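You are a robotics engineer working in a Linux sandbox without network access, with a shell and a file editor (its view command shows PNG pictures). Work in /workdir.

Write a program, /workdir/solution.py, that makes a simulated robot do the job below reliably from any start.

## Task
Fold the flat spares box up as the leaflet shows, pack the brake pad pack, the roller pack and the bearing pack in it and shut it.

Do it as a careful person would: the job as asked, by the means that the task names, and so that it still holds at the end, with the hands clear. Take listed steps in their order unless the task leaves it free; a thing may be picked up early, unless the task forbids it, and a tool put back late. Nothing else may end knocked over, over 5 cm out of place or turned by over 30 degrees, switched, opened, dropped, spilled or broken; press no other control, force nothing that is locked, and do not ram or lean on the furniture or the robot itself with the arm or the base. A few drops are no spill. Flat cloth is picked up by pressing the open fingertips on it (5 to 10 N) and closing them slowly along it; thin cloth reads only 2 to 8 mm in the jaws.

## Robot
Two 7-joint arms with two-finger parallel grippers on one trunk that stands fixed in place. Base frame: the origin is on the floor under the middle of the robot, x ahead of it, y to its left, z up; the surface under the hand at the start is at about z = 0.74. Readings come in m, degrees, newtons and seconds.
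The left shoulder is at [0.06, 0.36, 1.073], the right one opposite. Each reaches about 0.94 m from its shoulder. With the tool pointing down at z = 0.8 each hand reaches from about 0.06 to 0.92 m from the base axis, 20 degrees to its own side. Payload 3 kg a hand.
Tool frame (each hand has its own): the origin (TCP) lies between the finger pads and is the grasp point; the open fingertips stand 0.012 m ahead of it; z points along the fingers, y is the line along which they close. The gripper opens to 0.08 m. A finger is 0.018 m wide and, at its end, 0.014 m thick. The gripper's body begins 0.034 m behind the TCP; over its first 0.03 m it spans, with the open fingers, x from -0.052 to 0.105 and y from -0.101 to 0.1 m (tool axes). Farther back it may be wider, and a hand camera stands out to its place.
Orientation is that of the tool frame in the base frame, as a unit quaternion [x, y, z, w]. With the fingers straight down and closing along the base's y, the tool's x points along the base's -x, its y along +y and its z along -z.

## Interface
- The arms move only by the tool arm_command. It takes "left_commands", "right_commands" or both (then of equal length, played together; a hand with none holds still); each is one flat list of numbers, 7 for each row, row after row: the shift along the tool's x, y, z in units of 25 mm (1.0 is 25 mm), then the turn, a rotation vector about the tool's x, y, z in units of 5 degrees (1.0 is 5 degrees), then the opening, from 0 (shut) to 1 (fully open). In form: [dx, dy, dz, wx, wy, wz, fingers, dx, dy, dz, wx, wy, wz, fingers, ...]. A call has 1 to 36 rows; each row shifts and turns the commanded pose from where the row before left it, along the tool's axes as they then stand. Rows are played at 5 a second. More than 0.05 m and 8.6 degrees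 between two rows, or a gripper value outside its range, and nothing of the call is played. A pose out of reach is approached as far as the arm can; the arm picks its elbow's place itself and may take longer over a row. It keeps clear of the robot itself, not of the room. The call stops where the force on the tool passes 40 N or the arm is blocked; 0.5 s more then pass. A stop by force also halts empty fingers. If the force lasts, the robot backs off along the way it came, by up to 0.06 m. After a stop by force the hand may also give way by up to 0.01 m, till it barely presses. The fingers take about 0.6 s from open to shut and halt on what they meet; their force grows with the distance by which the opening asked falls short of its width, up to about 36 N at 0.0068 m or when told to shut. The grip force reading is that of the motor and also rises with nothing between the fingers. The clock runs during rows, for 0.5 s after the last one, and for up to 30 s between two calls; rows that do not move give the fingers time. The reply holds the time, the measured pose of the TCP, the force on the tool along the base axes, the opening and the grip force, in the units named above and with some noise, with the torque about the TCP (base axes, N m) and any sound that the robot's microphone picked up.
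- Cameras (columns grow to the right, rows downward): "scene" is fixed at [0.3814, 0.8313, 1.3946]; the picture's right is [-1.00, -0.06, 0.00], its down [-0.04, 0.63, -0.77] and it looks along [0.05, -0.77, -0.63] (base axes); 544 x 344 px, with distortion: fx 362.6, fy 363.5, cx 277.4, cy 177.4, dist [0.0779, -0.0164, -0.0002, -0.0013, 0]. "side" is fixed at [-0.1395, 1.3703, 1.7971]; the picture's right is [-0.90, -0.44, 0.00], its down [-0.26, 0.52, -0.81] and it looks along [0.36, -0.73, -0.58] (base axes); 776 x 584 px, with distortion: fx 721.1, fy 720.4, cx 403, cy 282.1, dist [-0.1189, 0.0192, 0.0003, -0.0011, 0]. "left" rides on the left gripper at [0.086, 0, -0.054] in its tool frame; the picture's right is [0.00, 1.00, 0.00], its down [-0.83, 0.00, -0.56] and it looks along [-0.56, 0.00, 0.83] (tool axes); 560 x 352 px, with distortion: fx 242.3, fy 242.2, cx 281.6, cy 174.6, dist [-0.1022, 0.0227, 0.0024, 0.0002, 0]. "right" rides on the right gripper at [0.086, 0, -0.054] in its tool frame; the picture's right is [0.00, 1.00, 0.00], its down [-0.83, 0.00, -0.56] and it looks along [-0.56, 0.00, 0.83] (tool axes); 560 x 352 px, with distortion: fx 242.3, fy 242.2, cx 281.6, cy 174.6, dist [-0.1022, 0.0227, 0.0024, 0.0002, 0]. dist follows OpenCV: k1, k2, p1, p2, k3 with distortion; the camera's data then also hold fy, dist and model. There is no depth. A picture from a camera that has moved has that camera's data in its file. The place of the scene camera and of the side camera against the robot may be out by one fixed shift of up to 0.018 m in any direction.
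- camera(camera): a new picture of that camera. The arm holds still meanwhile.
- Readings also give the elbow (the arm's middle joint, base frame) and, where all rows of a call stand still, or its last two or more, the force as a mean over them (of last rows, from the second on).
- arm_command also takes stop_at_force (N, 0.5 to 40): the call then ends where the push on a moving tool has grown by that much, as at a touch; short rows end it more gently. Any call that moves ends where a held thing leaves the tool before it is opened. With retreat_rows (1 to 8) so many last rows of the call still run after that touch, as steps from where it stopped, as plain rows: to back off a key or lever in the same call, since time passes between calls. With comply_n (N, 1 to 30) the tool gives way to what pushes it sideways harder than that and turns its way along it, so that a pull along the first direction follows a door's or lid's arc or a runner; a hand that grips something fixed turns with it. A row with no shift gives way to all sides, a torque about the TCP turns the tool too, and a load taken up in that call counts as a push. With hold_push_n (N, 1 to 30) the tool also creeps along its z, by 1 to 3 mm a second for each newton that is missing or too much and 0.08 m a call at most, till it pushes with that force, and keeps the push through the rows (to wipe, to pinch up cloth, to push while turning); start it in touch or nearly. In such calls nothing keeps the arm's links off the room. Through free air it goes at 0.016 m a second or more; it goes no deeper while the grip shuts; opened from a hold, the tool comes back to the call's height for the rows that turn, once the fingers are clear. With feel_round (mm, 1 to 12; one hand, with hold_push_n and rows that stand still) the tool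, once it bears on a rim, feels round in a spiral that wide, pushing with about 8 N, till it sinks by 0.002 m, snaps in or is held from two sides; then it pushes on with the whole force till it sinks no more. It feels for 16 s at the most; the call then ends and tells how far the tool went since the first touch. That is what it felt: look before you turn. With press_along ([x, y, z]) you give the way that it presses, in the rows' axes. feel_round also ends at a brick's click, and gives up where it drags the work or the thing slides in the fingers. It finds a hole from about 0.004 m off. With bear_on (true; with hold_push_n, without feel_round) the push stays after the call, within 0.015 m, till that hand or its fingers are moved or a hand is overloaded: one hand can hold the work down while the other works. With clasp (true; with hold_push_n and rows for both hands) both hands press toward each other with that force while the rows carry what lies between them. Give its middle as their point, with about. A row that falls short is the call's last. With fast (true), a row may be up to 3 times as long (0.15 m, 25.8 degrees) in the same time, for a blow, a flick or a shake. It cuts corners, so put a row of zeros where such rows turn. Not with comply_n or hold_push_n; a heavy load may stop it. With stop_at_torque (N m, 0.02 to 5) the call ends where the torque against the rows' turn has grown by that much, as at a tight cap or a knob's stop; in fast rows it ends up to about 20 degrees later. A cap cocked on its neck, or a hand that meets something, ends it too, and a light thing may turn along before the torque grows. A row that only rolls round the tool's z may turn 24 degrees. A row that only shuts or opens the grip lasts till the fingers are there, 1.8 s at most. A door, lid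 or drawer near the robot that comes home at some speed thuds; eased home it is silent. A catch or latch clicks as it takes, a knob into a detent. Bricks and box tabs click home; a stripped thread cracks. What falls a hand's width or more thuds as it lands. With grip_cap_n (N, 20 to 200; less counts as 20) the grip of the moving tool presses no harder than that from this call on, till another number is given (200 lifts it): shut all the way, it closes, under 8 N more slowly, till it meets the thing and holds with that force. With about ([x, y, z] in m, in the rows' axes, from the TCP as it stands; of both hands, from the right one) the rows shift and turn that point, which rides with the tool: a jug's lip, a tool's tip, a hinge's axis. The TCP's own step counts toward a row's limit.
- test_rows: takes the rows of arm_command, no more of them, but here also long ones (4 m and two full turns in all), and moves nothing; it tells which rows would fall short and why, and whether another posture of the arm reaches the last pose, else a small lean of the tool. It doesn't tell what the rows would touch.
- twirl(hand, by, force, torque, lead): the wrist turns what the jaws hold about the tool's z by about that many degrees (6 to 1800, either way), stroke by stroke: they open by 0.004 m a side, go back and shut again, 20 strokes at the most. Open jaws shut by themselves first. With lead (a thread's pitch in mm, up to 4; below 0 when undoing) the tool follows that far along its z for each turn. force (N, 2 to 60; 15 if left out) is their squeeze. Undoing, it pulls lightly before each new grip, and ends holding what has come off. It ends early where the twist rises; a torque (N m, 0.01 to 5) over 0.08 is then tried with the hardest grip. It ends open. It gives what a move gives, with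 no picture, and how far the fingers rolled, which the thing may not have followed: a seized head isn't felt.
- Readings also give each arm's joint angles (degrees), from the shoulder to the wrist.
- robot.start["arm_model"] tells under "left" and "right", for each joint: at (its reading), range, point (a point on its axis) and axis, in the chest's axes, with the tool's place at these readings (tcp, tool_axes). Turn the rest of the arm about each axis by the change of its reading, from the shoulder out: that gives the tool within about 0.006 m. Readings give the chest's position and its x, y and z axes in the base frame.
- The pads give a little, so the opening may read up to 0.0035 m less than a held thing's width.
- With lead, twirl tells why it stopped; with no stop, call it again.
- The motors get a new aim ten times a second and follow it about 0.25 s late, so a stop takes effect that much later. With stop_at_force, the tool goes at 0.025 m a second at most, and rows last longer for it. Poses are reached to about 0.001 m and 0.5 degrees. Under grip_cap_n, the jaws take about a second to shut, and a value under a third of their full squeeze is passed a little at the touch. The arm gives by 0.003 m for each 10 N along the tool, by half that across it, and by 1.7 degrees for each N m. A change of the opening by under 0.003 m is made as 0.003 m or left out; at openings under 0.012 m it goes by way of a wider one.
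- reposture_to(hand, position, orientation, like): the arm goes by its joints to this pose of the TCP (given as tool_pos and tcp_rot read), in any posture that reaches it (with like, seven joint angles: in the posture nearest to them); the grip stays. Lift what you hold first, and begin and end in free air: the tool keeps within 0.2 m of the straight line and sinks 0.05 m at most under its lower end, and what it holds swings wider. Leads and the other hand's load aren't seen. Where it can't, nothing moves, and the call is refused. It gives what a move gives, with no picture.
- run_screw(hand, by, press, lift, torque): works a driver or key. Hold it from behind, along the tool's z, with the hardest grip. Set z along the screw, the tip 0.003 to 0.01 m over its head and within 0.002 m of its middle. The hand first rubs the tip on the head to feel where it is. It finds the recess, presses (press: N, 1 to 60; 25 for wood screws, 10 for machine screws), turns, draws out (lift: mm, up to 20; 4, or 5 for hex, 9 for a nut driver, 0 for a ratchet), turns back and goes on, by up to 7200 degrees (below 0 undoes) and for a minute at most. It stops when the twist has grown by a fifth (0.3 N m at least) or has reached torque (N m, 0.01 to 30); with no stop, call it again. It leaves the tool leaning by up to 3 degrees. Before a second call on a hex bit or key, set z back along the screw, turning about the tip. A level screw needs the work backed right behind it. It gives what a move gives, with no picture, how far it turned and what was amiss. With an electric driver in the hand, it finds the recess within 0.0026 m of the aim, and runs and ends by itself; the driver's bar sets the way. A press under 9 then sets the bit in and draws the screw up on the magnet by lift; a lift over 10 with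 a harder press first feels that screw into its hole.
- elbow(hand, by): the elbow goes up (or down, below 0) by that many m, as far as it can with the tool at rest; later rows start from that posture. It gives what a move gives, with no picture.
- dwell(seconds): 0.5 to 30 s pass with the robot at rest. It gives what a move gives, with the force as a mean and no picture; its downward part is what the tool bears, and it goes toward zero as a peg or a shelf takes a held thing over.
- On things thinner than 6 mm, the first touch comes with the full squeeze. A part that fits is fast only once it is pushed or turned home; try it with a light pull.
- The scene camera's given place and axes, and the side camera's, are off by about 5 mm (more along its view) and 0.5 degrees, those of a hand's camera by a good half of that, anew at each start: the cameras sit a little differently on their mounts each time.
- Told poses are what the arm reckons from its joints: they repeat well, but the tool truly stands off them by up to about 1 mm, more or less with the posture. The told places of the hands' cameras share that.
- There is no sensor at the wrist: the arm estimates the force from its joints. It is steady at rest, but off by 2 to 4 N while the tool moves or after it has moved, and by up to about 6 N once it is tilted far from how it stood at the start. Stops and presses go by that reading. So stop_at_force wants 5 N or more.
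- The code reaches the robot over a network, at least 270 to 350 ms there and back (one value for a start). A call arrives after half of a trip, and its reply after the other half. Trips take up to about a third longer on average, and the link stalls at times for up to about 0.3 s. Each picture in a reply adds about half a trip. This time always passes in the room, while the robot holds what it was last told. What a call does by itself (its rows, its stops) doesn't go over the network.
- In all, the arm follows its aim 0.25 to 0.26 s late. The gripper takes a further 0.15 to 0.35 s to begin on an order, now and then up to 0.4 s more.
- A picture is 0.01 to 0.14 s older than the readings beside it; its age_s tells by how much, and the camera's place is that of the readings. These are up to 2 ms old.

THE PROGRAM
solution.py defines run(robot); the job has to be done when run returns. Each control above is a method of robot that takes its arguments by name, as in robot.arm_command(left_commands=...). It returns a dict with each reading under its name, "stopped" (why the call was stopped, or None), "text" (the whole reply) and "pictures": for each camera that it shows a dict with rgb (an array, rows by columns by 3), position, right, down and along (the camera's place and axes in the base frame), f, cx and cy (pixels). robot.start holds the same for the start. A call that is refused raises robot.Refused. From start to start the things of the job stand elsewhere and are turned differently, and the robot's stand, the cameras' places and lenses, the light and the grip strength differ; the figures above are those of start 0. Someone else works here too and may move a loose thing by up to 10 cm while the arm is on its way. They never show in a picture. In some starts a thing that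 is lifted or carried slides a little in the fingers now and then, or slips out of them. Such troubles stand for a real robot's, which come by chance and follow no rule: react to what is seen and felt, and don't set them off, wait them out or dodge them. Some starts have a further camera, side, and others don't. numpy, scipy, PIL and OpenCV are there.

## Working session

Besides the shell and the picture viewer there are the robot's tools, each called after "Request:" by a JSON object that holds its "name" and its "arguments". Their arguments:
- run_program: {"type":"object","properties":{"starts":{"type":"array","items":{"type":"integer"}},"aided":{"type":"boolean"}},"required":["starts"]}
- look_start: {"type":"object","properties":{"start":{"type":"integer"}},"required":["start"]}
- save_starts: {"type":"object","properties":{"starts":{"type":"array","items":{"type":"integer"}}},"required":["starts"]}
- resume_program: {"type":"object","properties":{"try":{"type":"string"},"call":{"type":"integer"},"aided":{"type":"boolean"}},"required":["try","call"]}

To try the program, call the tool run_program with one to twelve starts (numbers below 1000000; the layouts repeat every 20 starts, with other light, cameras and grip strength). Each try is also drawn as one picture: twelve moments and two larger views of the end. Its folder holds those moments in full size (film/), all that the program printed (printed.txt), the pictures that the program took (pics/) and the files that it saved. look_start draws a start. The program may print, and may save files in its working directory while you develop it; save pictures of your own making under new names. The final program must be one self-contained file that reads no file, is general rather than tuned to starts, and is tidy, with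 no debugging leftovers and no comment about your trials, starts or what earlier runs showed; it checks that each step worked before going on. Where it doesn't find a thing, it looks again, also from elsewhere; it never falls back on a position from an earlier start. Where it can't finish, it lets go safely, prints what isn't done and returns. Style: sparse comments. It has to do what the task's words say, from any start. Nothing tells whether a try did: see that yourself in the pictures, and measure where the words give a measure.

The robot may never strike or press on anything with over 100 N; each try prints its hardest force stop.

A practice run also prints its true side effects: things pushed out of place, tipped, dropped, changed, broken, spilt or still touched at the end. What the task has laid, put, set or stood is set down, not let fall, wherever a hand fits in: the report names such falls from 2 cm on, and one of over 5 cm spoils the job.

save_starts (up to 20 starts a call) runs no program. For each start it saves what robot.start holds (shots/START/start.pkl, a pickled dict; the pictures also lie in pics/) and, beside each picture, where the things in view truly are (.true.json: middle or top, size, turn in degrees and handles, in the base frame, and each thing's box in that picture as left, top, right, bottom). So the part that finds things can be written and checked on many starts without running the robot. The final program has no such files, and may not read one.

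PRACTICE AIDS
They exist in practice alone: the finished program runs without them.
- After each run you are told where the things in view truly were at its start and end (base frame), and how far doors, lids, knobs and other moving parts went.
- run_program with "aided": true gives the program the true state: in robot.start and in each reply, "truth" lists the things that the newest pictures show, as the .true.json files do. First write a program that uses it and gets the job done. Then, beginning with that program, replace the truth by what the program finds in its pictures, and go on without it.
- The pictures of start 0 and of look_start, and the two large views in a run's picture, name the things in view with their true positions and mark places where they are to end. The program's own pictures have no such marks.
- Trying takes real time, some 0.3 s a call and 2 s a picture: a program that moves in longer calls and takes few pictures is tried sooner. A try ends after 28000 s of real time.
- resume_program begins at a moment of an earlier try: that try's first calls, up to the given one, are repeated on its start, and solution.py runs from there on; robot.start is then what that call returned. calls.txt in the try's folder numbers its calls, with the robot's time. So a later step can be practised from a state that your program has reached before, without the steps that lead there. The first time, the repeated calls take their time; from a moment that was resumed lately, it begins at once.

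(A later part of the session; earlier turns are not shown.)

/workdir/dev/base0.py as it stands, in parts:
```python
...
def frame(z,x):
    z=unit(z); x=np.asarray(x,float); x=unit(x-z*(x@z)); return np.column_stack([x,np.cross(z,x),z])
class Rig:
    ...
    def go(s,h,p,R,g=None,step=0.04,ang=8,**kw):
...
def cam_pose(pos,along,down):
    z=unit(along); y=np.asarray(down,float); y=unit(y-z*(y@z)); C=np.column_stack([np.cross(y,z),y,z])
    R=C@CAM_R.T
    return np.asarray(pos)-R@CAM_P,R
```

View /tmp/a.png

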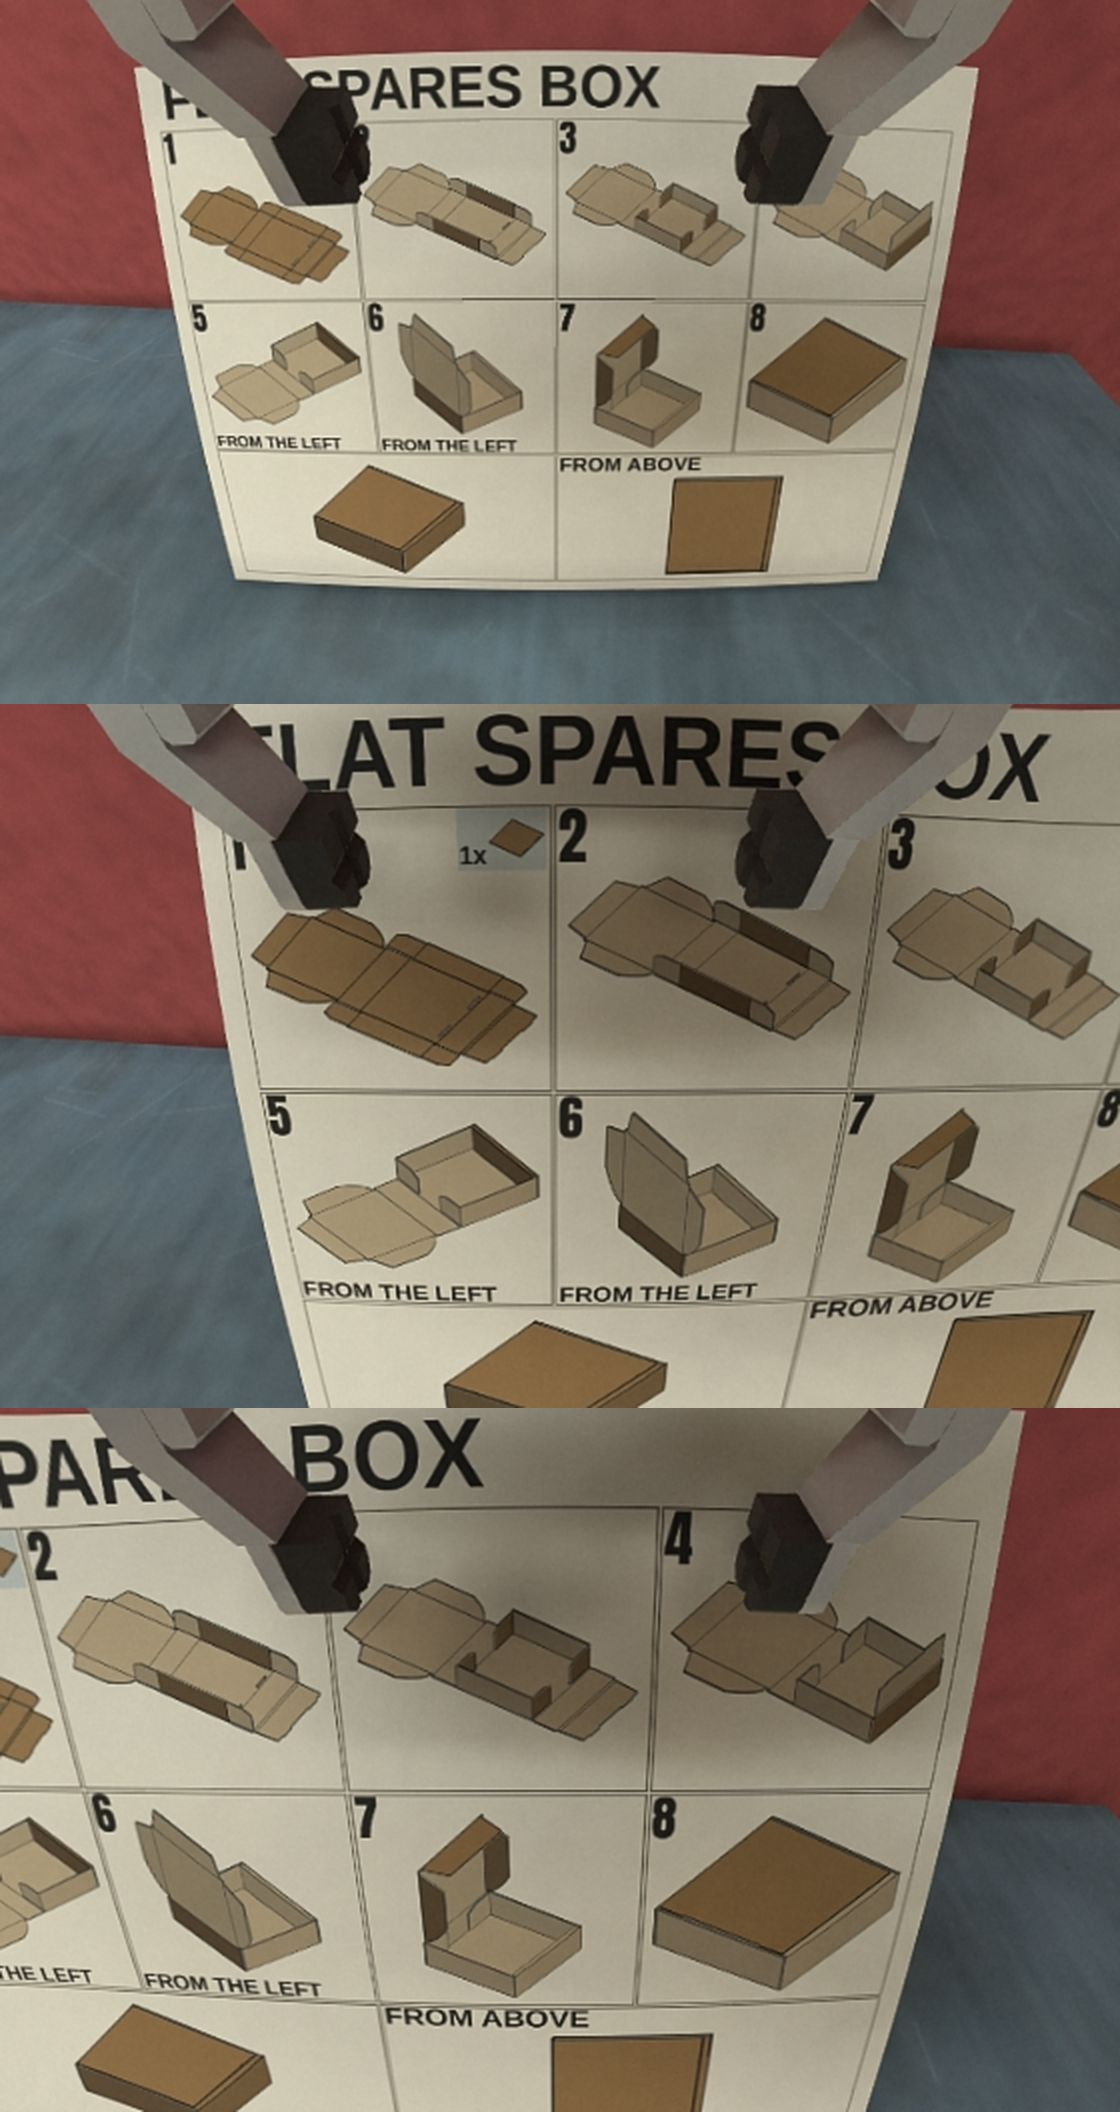

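View /tmp/b.png

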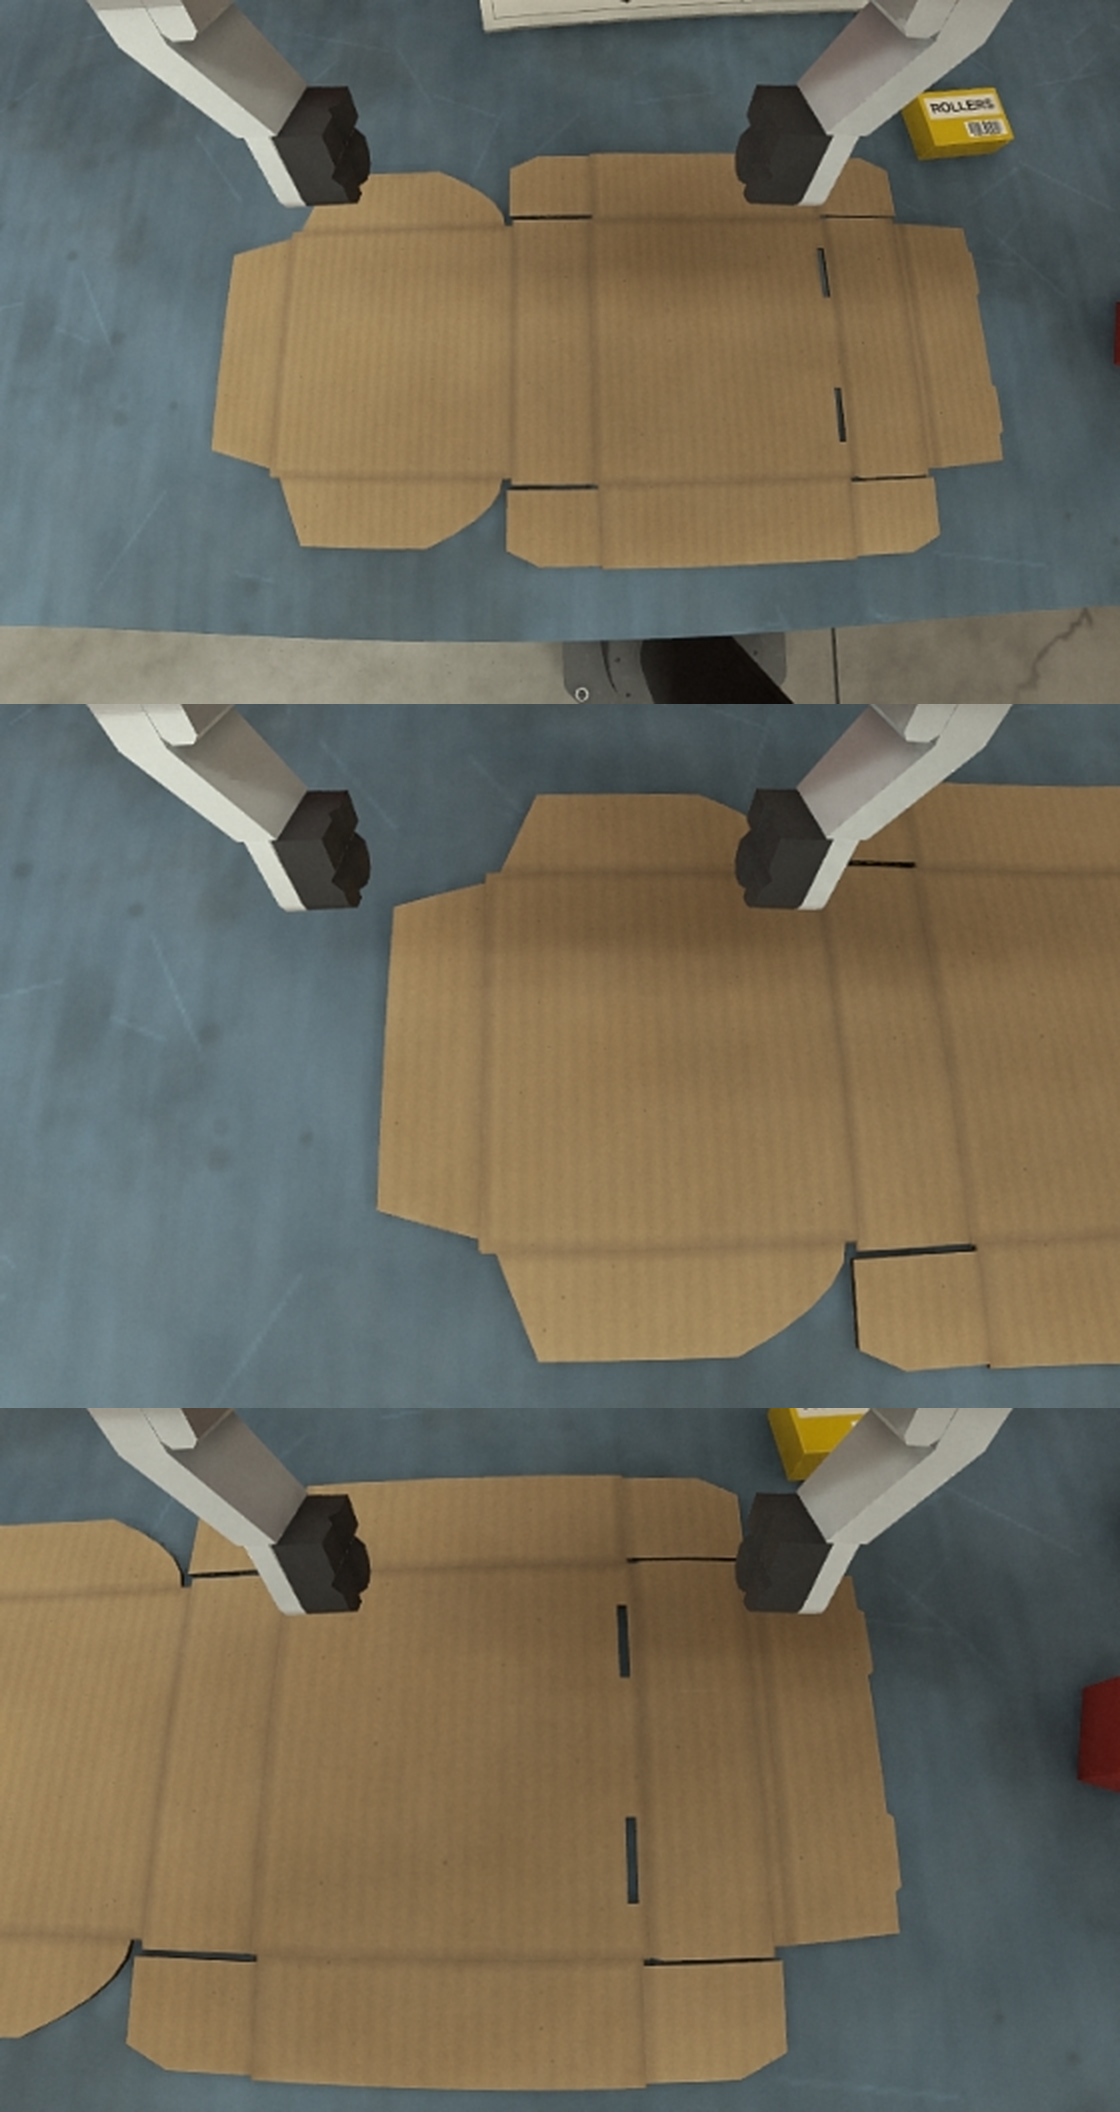

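```bash
cd /workdir; cat > dev/vis0.py <<'EOF'
import numpy as np, json, cv2
from PIL import Image
def load(path):
    c=json.load(open(path.replace('.png','.json'))); c={k:(np.array(v) if isinstance(v,list) else v) for k,v in c.items()}
    c['rgb']=np.array(Image.open(path).convert('RGB')); return c
def project(c,P):
    d=np.asarray(P)-c['position']; z=d@c['along']; x=d@c['right']/z; y=d@c['down']/z
    k1,k2,p1,p2,k3=c.get('dist',np.zeros(5)); r2=x*x+y*y; s=1+k1*r2+k2*r2**2+k3*r2**3
    return np.stack([c['f']*(x*s+2*p1*x*y+p2*(r2+2*x*x))+c['cx'],c.get('fy',c['f'])*(y*s+p1*(r2+2*y*y)+2*p2*x*y)+c['cy']],-1)
EOF
python3 - <<'EOF'
import sys; sys.path.insert(0,'dev')
from vis0 import *
c0=np.array([0.449,0.109,0.7428]); a=np.radians(-0.7); ex=np.array([np.cos(a),np.sin(a),0]); ey=np.array([-np.sin(a),np.cos(a),0])
S=0.0003
ys=np.arange(-0.22,0.38,S); xs=np.arange(-0.16,0.16,S)
Y,X=np.meshgrid(ys,xs)
P=c0+X[...,None]*ex+Y[...,None]*ey
out=[]
for n in ['009','012','015']:
    c=load(f'runs/002_start2/pics/{n}_left.png'); uv=project(c,P).astype(np.float32)
    im=cv2.remap(c['rgb'],uv[...,0],uv[...,1],cv2.INTER_CUBIC)
    out.append(im)
im=np.where((Y>0.12)[...,None],out[1],out[2])
im=np.where((X>0.06)[...,None]&((Y>0.30)|((Y<0.2)&(Y>0.06)))[...,None],out[0],im).copy()
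for y in np.arange(-0.22,0.38,0.02):
    u=int(round((y+0.22)/S)); 
    for x in np.arange(-0.16,0.16,0.02): cv2.circle(im,(u,int(round((x+0.16)/S))),2,(255,255,255),-1)
    cv2.putText(im,f'{y*1000:.0f}',(u-15,20),0,0.5,(255,255,0),1)
for x in np.arange(-0.14,0.16,0.02): cv2.putText(im,f'{x*1000:.0f}',(2,int((x+0.16)/S)+5),0,0.5,(255,255,0),1)
Image.fromarray(im).save('/tmp/a.png')
EOF
```

```text
(no output)
```

View /tmp/a.png

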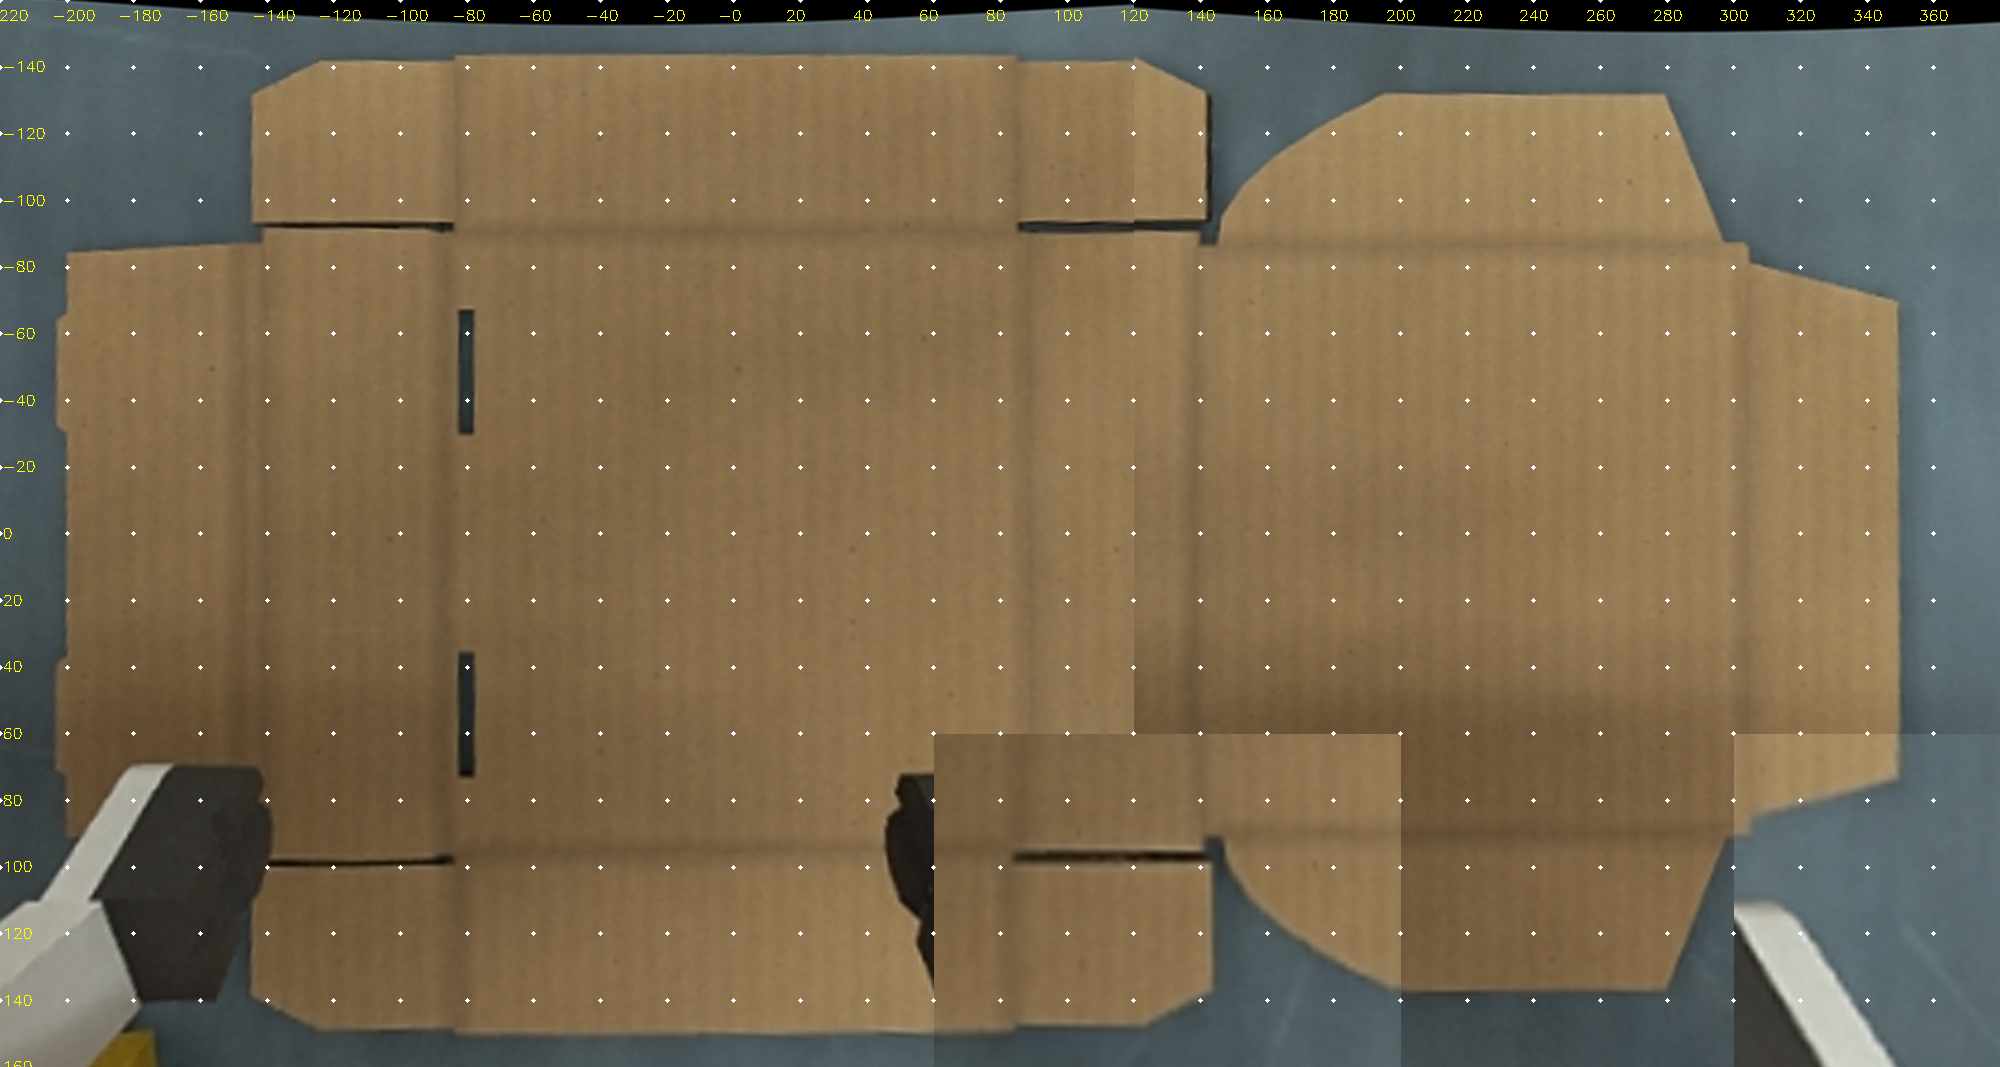

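```bash
cd /workdir; cat dev/base0.py > solution.py; cat >> solution.py <<'EOF'
def run(robot):
    g=Rig(robot)
    # right hand posed, left camera looks at it
    P=np.array([0.45,-0.12,0.95])
    p,R=cam_pose(P+[0,0.25,0.03],[0,-1,-0.0],[0,0,1])
    print(p,R)
    print(robot.test_rows(left_commands=[0,0,1,0,0,0,1]))
    g.go('right',P,frame([0,0,-1],[-1,0,0]),g=0)
    g.go('left',g.cmd['left'][0]+[-0.15,0.1,0],frame([0,0,-1],[0,1,0]))
    g.go('left',p,R)
    robot.camera(camera='left')
    g.go('right',P,frame([0,0,-1],[0,-1,0]),g=0)
    robot.camera(camera='left')
    g.go('right',P,frame([0,0,-1],[0,-1,0]),g=1)
    r=robot.dwell(seconds=1); print(r['text']); print(r.keys())
    robot.camera(camera='left')
    g.go('right',P+[0,0.12,0.04],frame([0,0,-1],[0,-1,0]),g=0.3)
    r=robot.dwell(seconds=1)
    robot.camera(camera='left')
    g.go('right',P+[0,0.12,0.04],frame([0,0,-1],[-1,-0.01,0]),g=0.3)
    robot.camera(camera='left')
    g.go('right',P+[0,0.12,0.04],frame([0,0,-1],[-1,-1,0]),g=1)
    r=robot.dwell(seconds=1)
    robot.camera(camera='left')
    print([m for m in dir(robot) if not m.startswith('_')])
EOF
```

```text
(no output)
```

Request:
{"name": "run_program", "arguments": {"starts": [2], "aided": true}}

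```text
start 2: the program ran to its end; ended at 27 s after 18 calls; force stops 1, the hardest at 49 N; side effects: none; picture: runs/003_start2/film.png
truly, at the start (base frame, m): flat spares box middle [0.449, 0.109, 0.741], turned -1.0 degrees; brake pad pack middle [0.438, -0.238, 0.75], turned -107.0 degrees; flat spares box inside top [0.449, 0.111, 0.743], turned -1.0 degrees; roller pack middle [0.619, -0.097, 0.75], turned -84.0 degrees; bearing pack middle [0.553, -0.288, 0.749], turned -136.0 degrees; leaflet middle [0.822, 0.07, 0.873], turned -86.0 degrees; flat spares box right side middle [0.568, 0.108, 0.741], turned to 0.0 degrees (shut 90.0, open 0.0); flat spares box right back ear middle [0.569, 0.221, 0.741], turned to 0.0 degrees (shut 90.0, open 0.0); flat spares box right front ear middle [0.566, -0.004, 0.741], turned to -0.0 degrees (shut 90.0, open 0.0); flat spares box right lid wing middle [0.559, 0.333, 0.741], turned to 0.0 degrees (shut 90.0, open 0.0); flat spares box inner wall middle [0.448, -0.063, 0.741], turned to -0.0 degrees (shut 90.0, open 0.0); flat spares box back wall middle [0.451, 0.223, 0.741], turned to -0.0 degrees (shut 90.0, open 0.0); flat spares box wall top middle [0.448, -0.034, 0.741], turned to -0.0 degrees (shut 90.0, open 0.0); flat spares box front wall middle [0.448, -0.004, 0.741], turned to -0.0 degrees (shut 90.0, open 0.0); flat spares box lid middle [0.452, 0.331, 0.741], turned to 0.0 degrees (shut 90.0, open 0.0); flat spares box left front ear middle [0.33, -0.002, 0.741], turned to -0.0 degrees (shut 90.0, open 0.0)
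truly, at the end (base frame, m): flat spares box middle [0.449, 0.109, 0.741], turned -1.0 degrees; brake pad pack middle [0.438, -0.238, 0.75], turned -107.0 degrees; flat spares box inside top [0.449, 0.111, 0.743], turned -1.0 degrees; roller pack middle [0.619, -0.097, 0.75], turned -84.0 degrees; bearing pack middle [0.553, -0.288, 0.749], turned -136.0 degrees; flat spares box front wall middle [0.448, -0.004, 0.741], turned to -0.0 degrees (shut 90.0, open 0.0); flat spares box wall top middle [0.448, -0.034, 0.741], turned to -0.0 degrees (shut 90.0, open 0.0); flat spares box inner wall middle [0.448, -0.063, 0.741], turned to -0.0 degrees (shut 90.0, open 0.0); flat spares box left front ear middle [0.33, -0.002, 0.741], turned to -0.0 degrees (shut 90.0, open 0.0); flat spares box right front ear middle [0.566, -0.004, 0.741], turned to -0.0 degrees (shut 90.0, open 0.0); flat spares box left side middle [0.331, 0.11, 0.741], turned to 0.0 degrees (shut 90.0, open 0.0); flat spares box right side middle [0.568, 0.108, 0.741], turned to 0.0 degrees (shut 90.0, open 0.0); flat spares box back wall middle [0.451, 0.223, 0.741], turned to -0.0 degrees (shut 90.0, open 0.0); flat spares box right back ear middle [0.569, 0.221, 0.741], turned to 0.0 degrees (shut 90.0, open 0.0); flat spares box left back ear middle [0.333, 0.223, 0.741], turned to 0.0 degrees (shut 90.0, open 0.0); flat spares box lid middle [0.452, 0.331, 0.741], turned to 0.0 degrees (shut 90.0, open 0.0)
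truly, parts that move: flat spares box right side turns from 90 (shut) to 0 (open) degrees: 0 at the start, 0 to 0 on the way, 0 at the end; flat spares box right back ear turns from 90 (shut) to 0 (open) degrees: 0 at the start, 0 to 0 on the way, 0 at the end; flat spares box right front ear turns from 90 (shut) to 0 (open) degrees: -0 at the start, -0 to -0 on the way, -0 at the end; flat spares box right lid wing turns from 90 (shut) to 0 (open) degrees: 0 at the start, 0 to 0 on the way, 0 at the end; flat spares box inner wall turns from 90 (shut) to 0 (open) degrees: -0 at the start, -0 to -0 on the way, -0 at the end; flat spares box back wall turns from 90 (shut) to 0 (open) degrees: -0 at the start, -0 to -0 on the way, -0 at the end; flat spares box wall top turns from 90 (shut) to 0 (open) degrees: -0 at the start, -0 to -0 on the way, -0 at the end; flat spares box front wall turns from 90 (shut) to 0 (open) degrees: -0 at the start, -0 to -0 on the way, -0 at the end
en': [90.0, 0.0]}, {'name': 'flat spares box left front ear', 'centre': [0.33, -0.002, 0.741], 'handles': [[0.341, -0.025, 0.741]], 'moves': 'turns', 'axis': [-1.0, 0.01, 0.0], 'pivot': [0.33, 0.027, 0.741], 'now': -0.0, 'shut_open': [90.0, 0.0]}], 'pictures': {}}
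right t 1.8 err [-0.3  0.6  0.5] [-0.2  0.1  0. ] None [] [15.7, -4.6, 16.1, 143.7, 1.8, 41.0, 30.4]
left t 5.0 err [-0.3  0.6 -0.8] [ 0.1 -0.1  0. ] None [] [6.9, -9.8, 7.6, 138.1, 1.5, 51.5, -76.4]
left t 7.3 err [ 0.1 -0.1 -0.2] [-0.  -0.2 -0.1] None [] [25.8, -7.8, 3.6, 144.0, 82.8, 47.0, -124.2]
right t 11.1 err [-0.2  0.6  0.6] [-0.1  0.2  0.4] None [] [19.9, -4.6, 11.9, 143.7, 1.5, 41.0, -59.8]
right t 13.1 err [-0.2  0.5  0.6] [-0.1  0.2  0.2] None [] [19.8, -4.6, 11.9, 143.7, 1.5, 41.0, -59.6]
t: 14.9
left_tool_pos: [0.4502, 0.0372, 1.0206]
left_tcp_rot: [0.625, 0.624, -0.331, 0.332]
left_contact_force: [-2.9, -0.6, -1.5]
left_mean force: [-3.09, -0.54, -1.56]
left_torque: [-0.23, -0.22, 0.49]
left_finger_gap: 0.0801
left_grip_force: 0.2
left_joint angles: [25.7, -7.8, 3.6, 144.0, 82.9, 47.1, -124.2]
left_elbow: [0.092, 0.339, 1.397]
right_tool_pos: [0.4498, -0.1195, 0.9506]
right_tcp_rot: [0.708, -0.706, -0.001, 0.002]
right_contact_force: [1.6, 0.7, -0.4]
right_mean force: [1.44, 0.67, -0.53]
right_torque: [-0.11, 0.15, 0.07]
right_finger_gap: 0.0796
right_grip_force: 0.1
right_joint angles: [19.8, -4.6, 11.9, 143.7, 1.5, 41.0, -59.6]
right_elbow: [0.106, -0.325, 1.394]
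chest position: [-0.0001, -0.0001, 1.073]
chest axes: [[1.0, 0.0, 0.0], [0.0, 1.0, 0.0], [0.0, 0.0, 1.0]]
dict_keys(['stopped', 'text', 't', 'left_tool_pos', 'left_tcp_rot', 'left_contact_force', 'left_mean force', 'left_torque', 'left_finger_gap', 'left_grip_force', 'left_joint angles', 'left_elbow', 'right_tool_pos', 'right_tcp_rot', 'right_contact_force', 'right_mean force', 'right_torque', 'right_finger_gap', 'right_grip_force', 'right_joint angles', 'right_elbow', 'chest position', 'chest axes', 'truth', 'pictures'])
right t 17.5 err [-0.2  0.1  0.3] [ 0.1 -0.1 -0.2] None [] [25.0, 2.8, 17.8, 128.0, -1.2, 49.2, -46.3]
right t 22.2 err [-7.2 -4.6  0.6] [ 1.5 -1.5 45.2] stopped in row 8 (right hand): the force on the tool passed its limit at 49 N (the readings are from after the stop) (hand on the other arm); the commanded pose is now the measured one [] [25.7, 0.6, 16.9, 131.0, 1.0, 46.5, -3.8]
right t 24.7 err [-7.8 -4.5  1. ] [ 1.1 -1.3 44.8] None [] [25.3, 0.7, 17.5, 130.8, 0.4, 47.0, -47.4]
['Refused', 'start']
```

```bash
cd /workdir; ls runs/003_start2/pics/*left.png; python3 -c "
from PIL import Image
import glob
fs=sorted(glob.glob('runs/003_start2/pics/*left.png'))[1:]
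M=Image.new('RGB',(1008*2,634*3))
for k,n in enumerate(fs):
    M.paste(Image.open(n).rotate(180).resize((1008,634),Image.LANCZOS),(1008*(k%2),634*(k//2)))
M.save('/tmp/a.png')
"; grep -o "'text': '[^']*'" runs/003_start2/printed.txt | head -1 | cut -c1-400
```

```text
runs/003_start2/pics/000_left.png
runs/003_start2/pics/006_left.png
runs/003_start2/pics/009_left.png
runs/003_start2/pics/012_left.png
runs/003_start2/pics/016_left.png
runs/003_start2/pics/018_left.png
runs/003_start2/pics/022_left.png
'text': 'every row is in reach'
```

View /tmp/a.png

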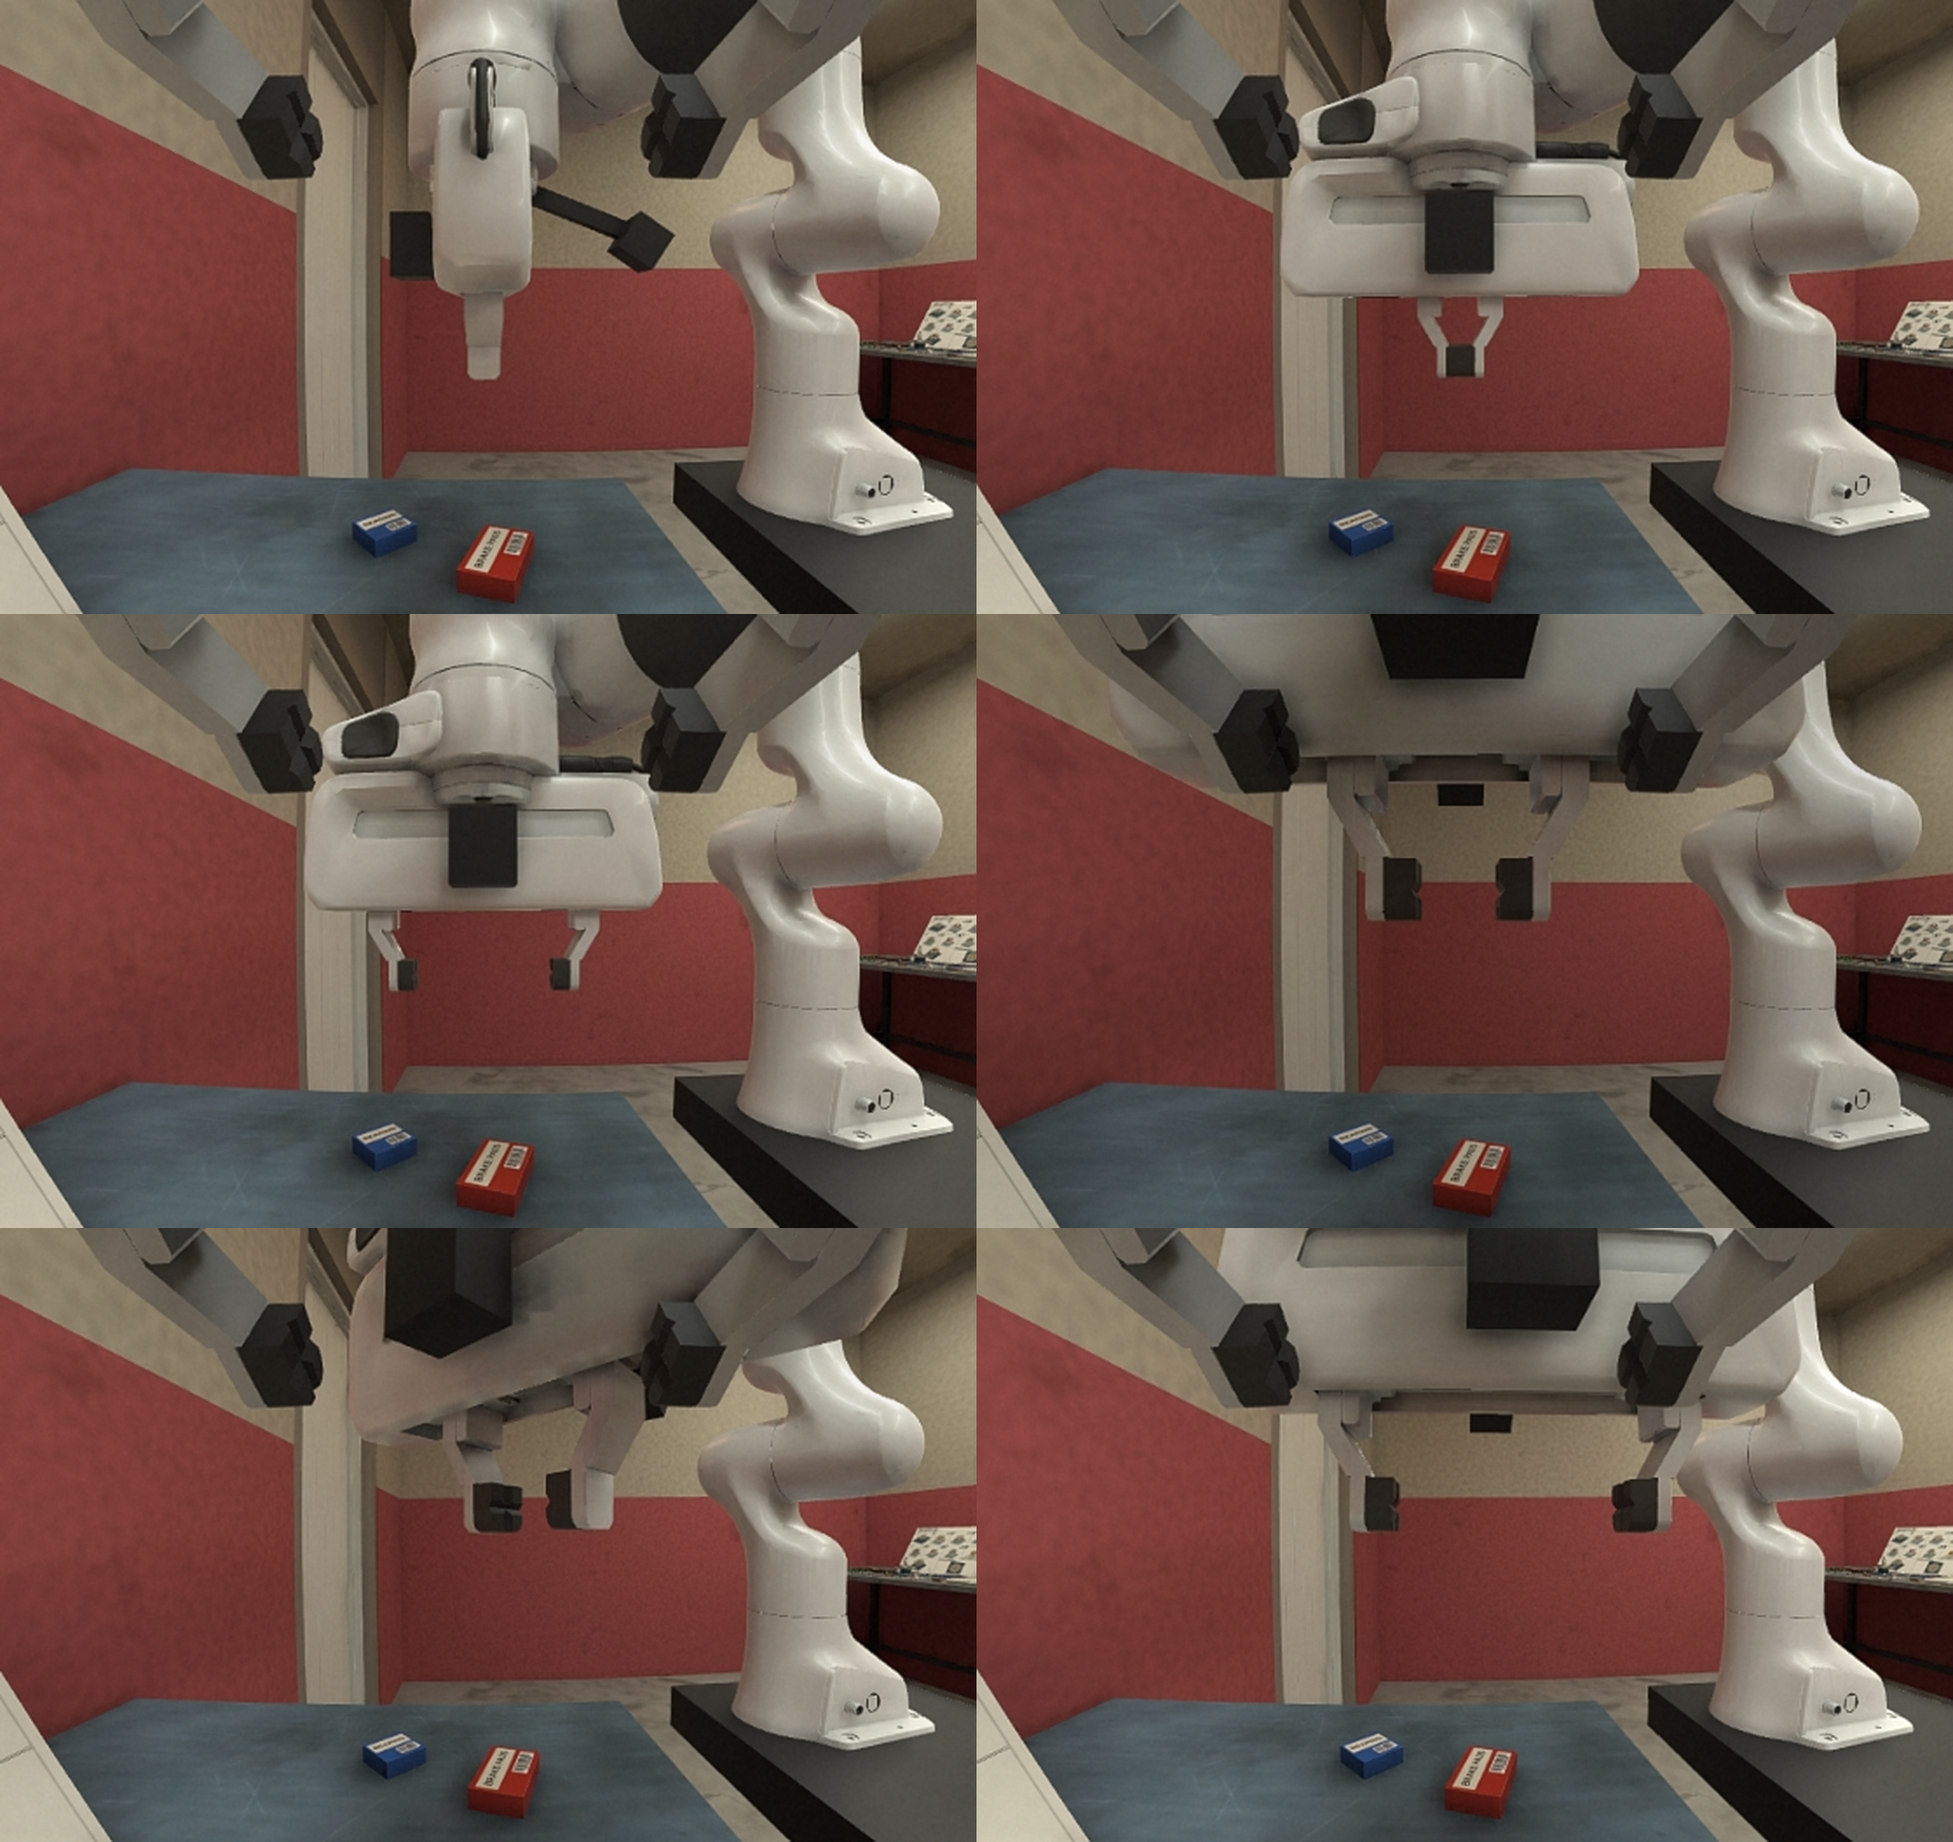

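```bash
cd /workdir; python3 -c "
import importlib
for m in ['mujoco','matplotlib','numba','torch','skimage','sklearn','trimesh','shapely','cv2','scipy','numpy']:
    try: print(m, importlib.import_module(m).__version__)
    except Exception as e: print(m,'no')
"; which gcc g++ cc
python3 - <<'EOF'
import sys; sys.path.insert(0,'dev')
from vis0 import *
# orthographic-like metric views of the right hand
out=[]
for n,P0,u in [('006',[0.45,-0.12,0.95],[1,0,0]),('009',[0.45,-0.12,0.95],[1,0,0]),('016',[0.45,0,0.99],[1,0,0])]:
    c=load(f'runs/003_start2/pics/{n}_left.png')
    S=0.0004 if n!='016' else 0.00012
    a=np.arange(-330,330)*S; b=np.arange(600,-100,-1)*S if n!='016' else np.arange(500,-200,-1)*S
    A,B=np.meshgrid(a,b); P=np.array(P0)+A[...,None]*np.array(u)+B[...,None]*np.array([0,0,1.])
    uv=project(c,P).astype(np.float32); im=cv2.remap(c['rgb'],uv[...,0],uv[...,1],cv2.INTER_CUBIC)
    st=0.02 if n!='016' else 0.005
    for x in np.arange(-0.12,0.121,st):
        for z in np.arange(-0.02,0.24,st):
            cv2.circle(im,(int(round((x-a[0])/S)),int(round((b[0]-z)/S))),2 if abs(x)+abs(z)>1e-6 else 4,(255,255,0),-1)
    out.append(im)
Image.fromarray(np.hstack(out)).save('/tmp/a.png')
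EOF
```

```text
mujoco 3.10.0
matplotlib no
numba no
torch no
skimage no
sklearn no
trimesh no
shapely no
cv2 4.12.0
scipy 1.16.1
numpy 2.3.5which: no gcc in (/usr/local/sbin:/usr/local/bin:/usr/sbin:/usr/bin:/sbin:/bin)
which: no g++ in (/usr/local/sbin:/usr/local/bin:/usr/sbin:/usr/bin:/sbin:/bin)
which: no cc in (/usr/local/sbin:/usr/local/bin:/usr/sbin:/usr/bin:/sbin:/bin)
```

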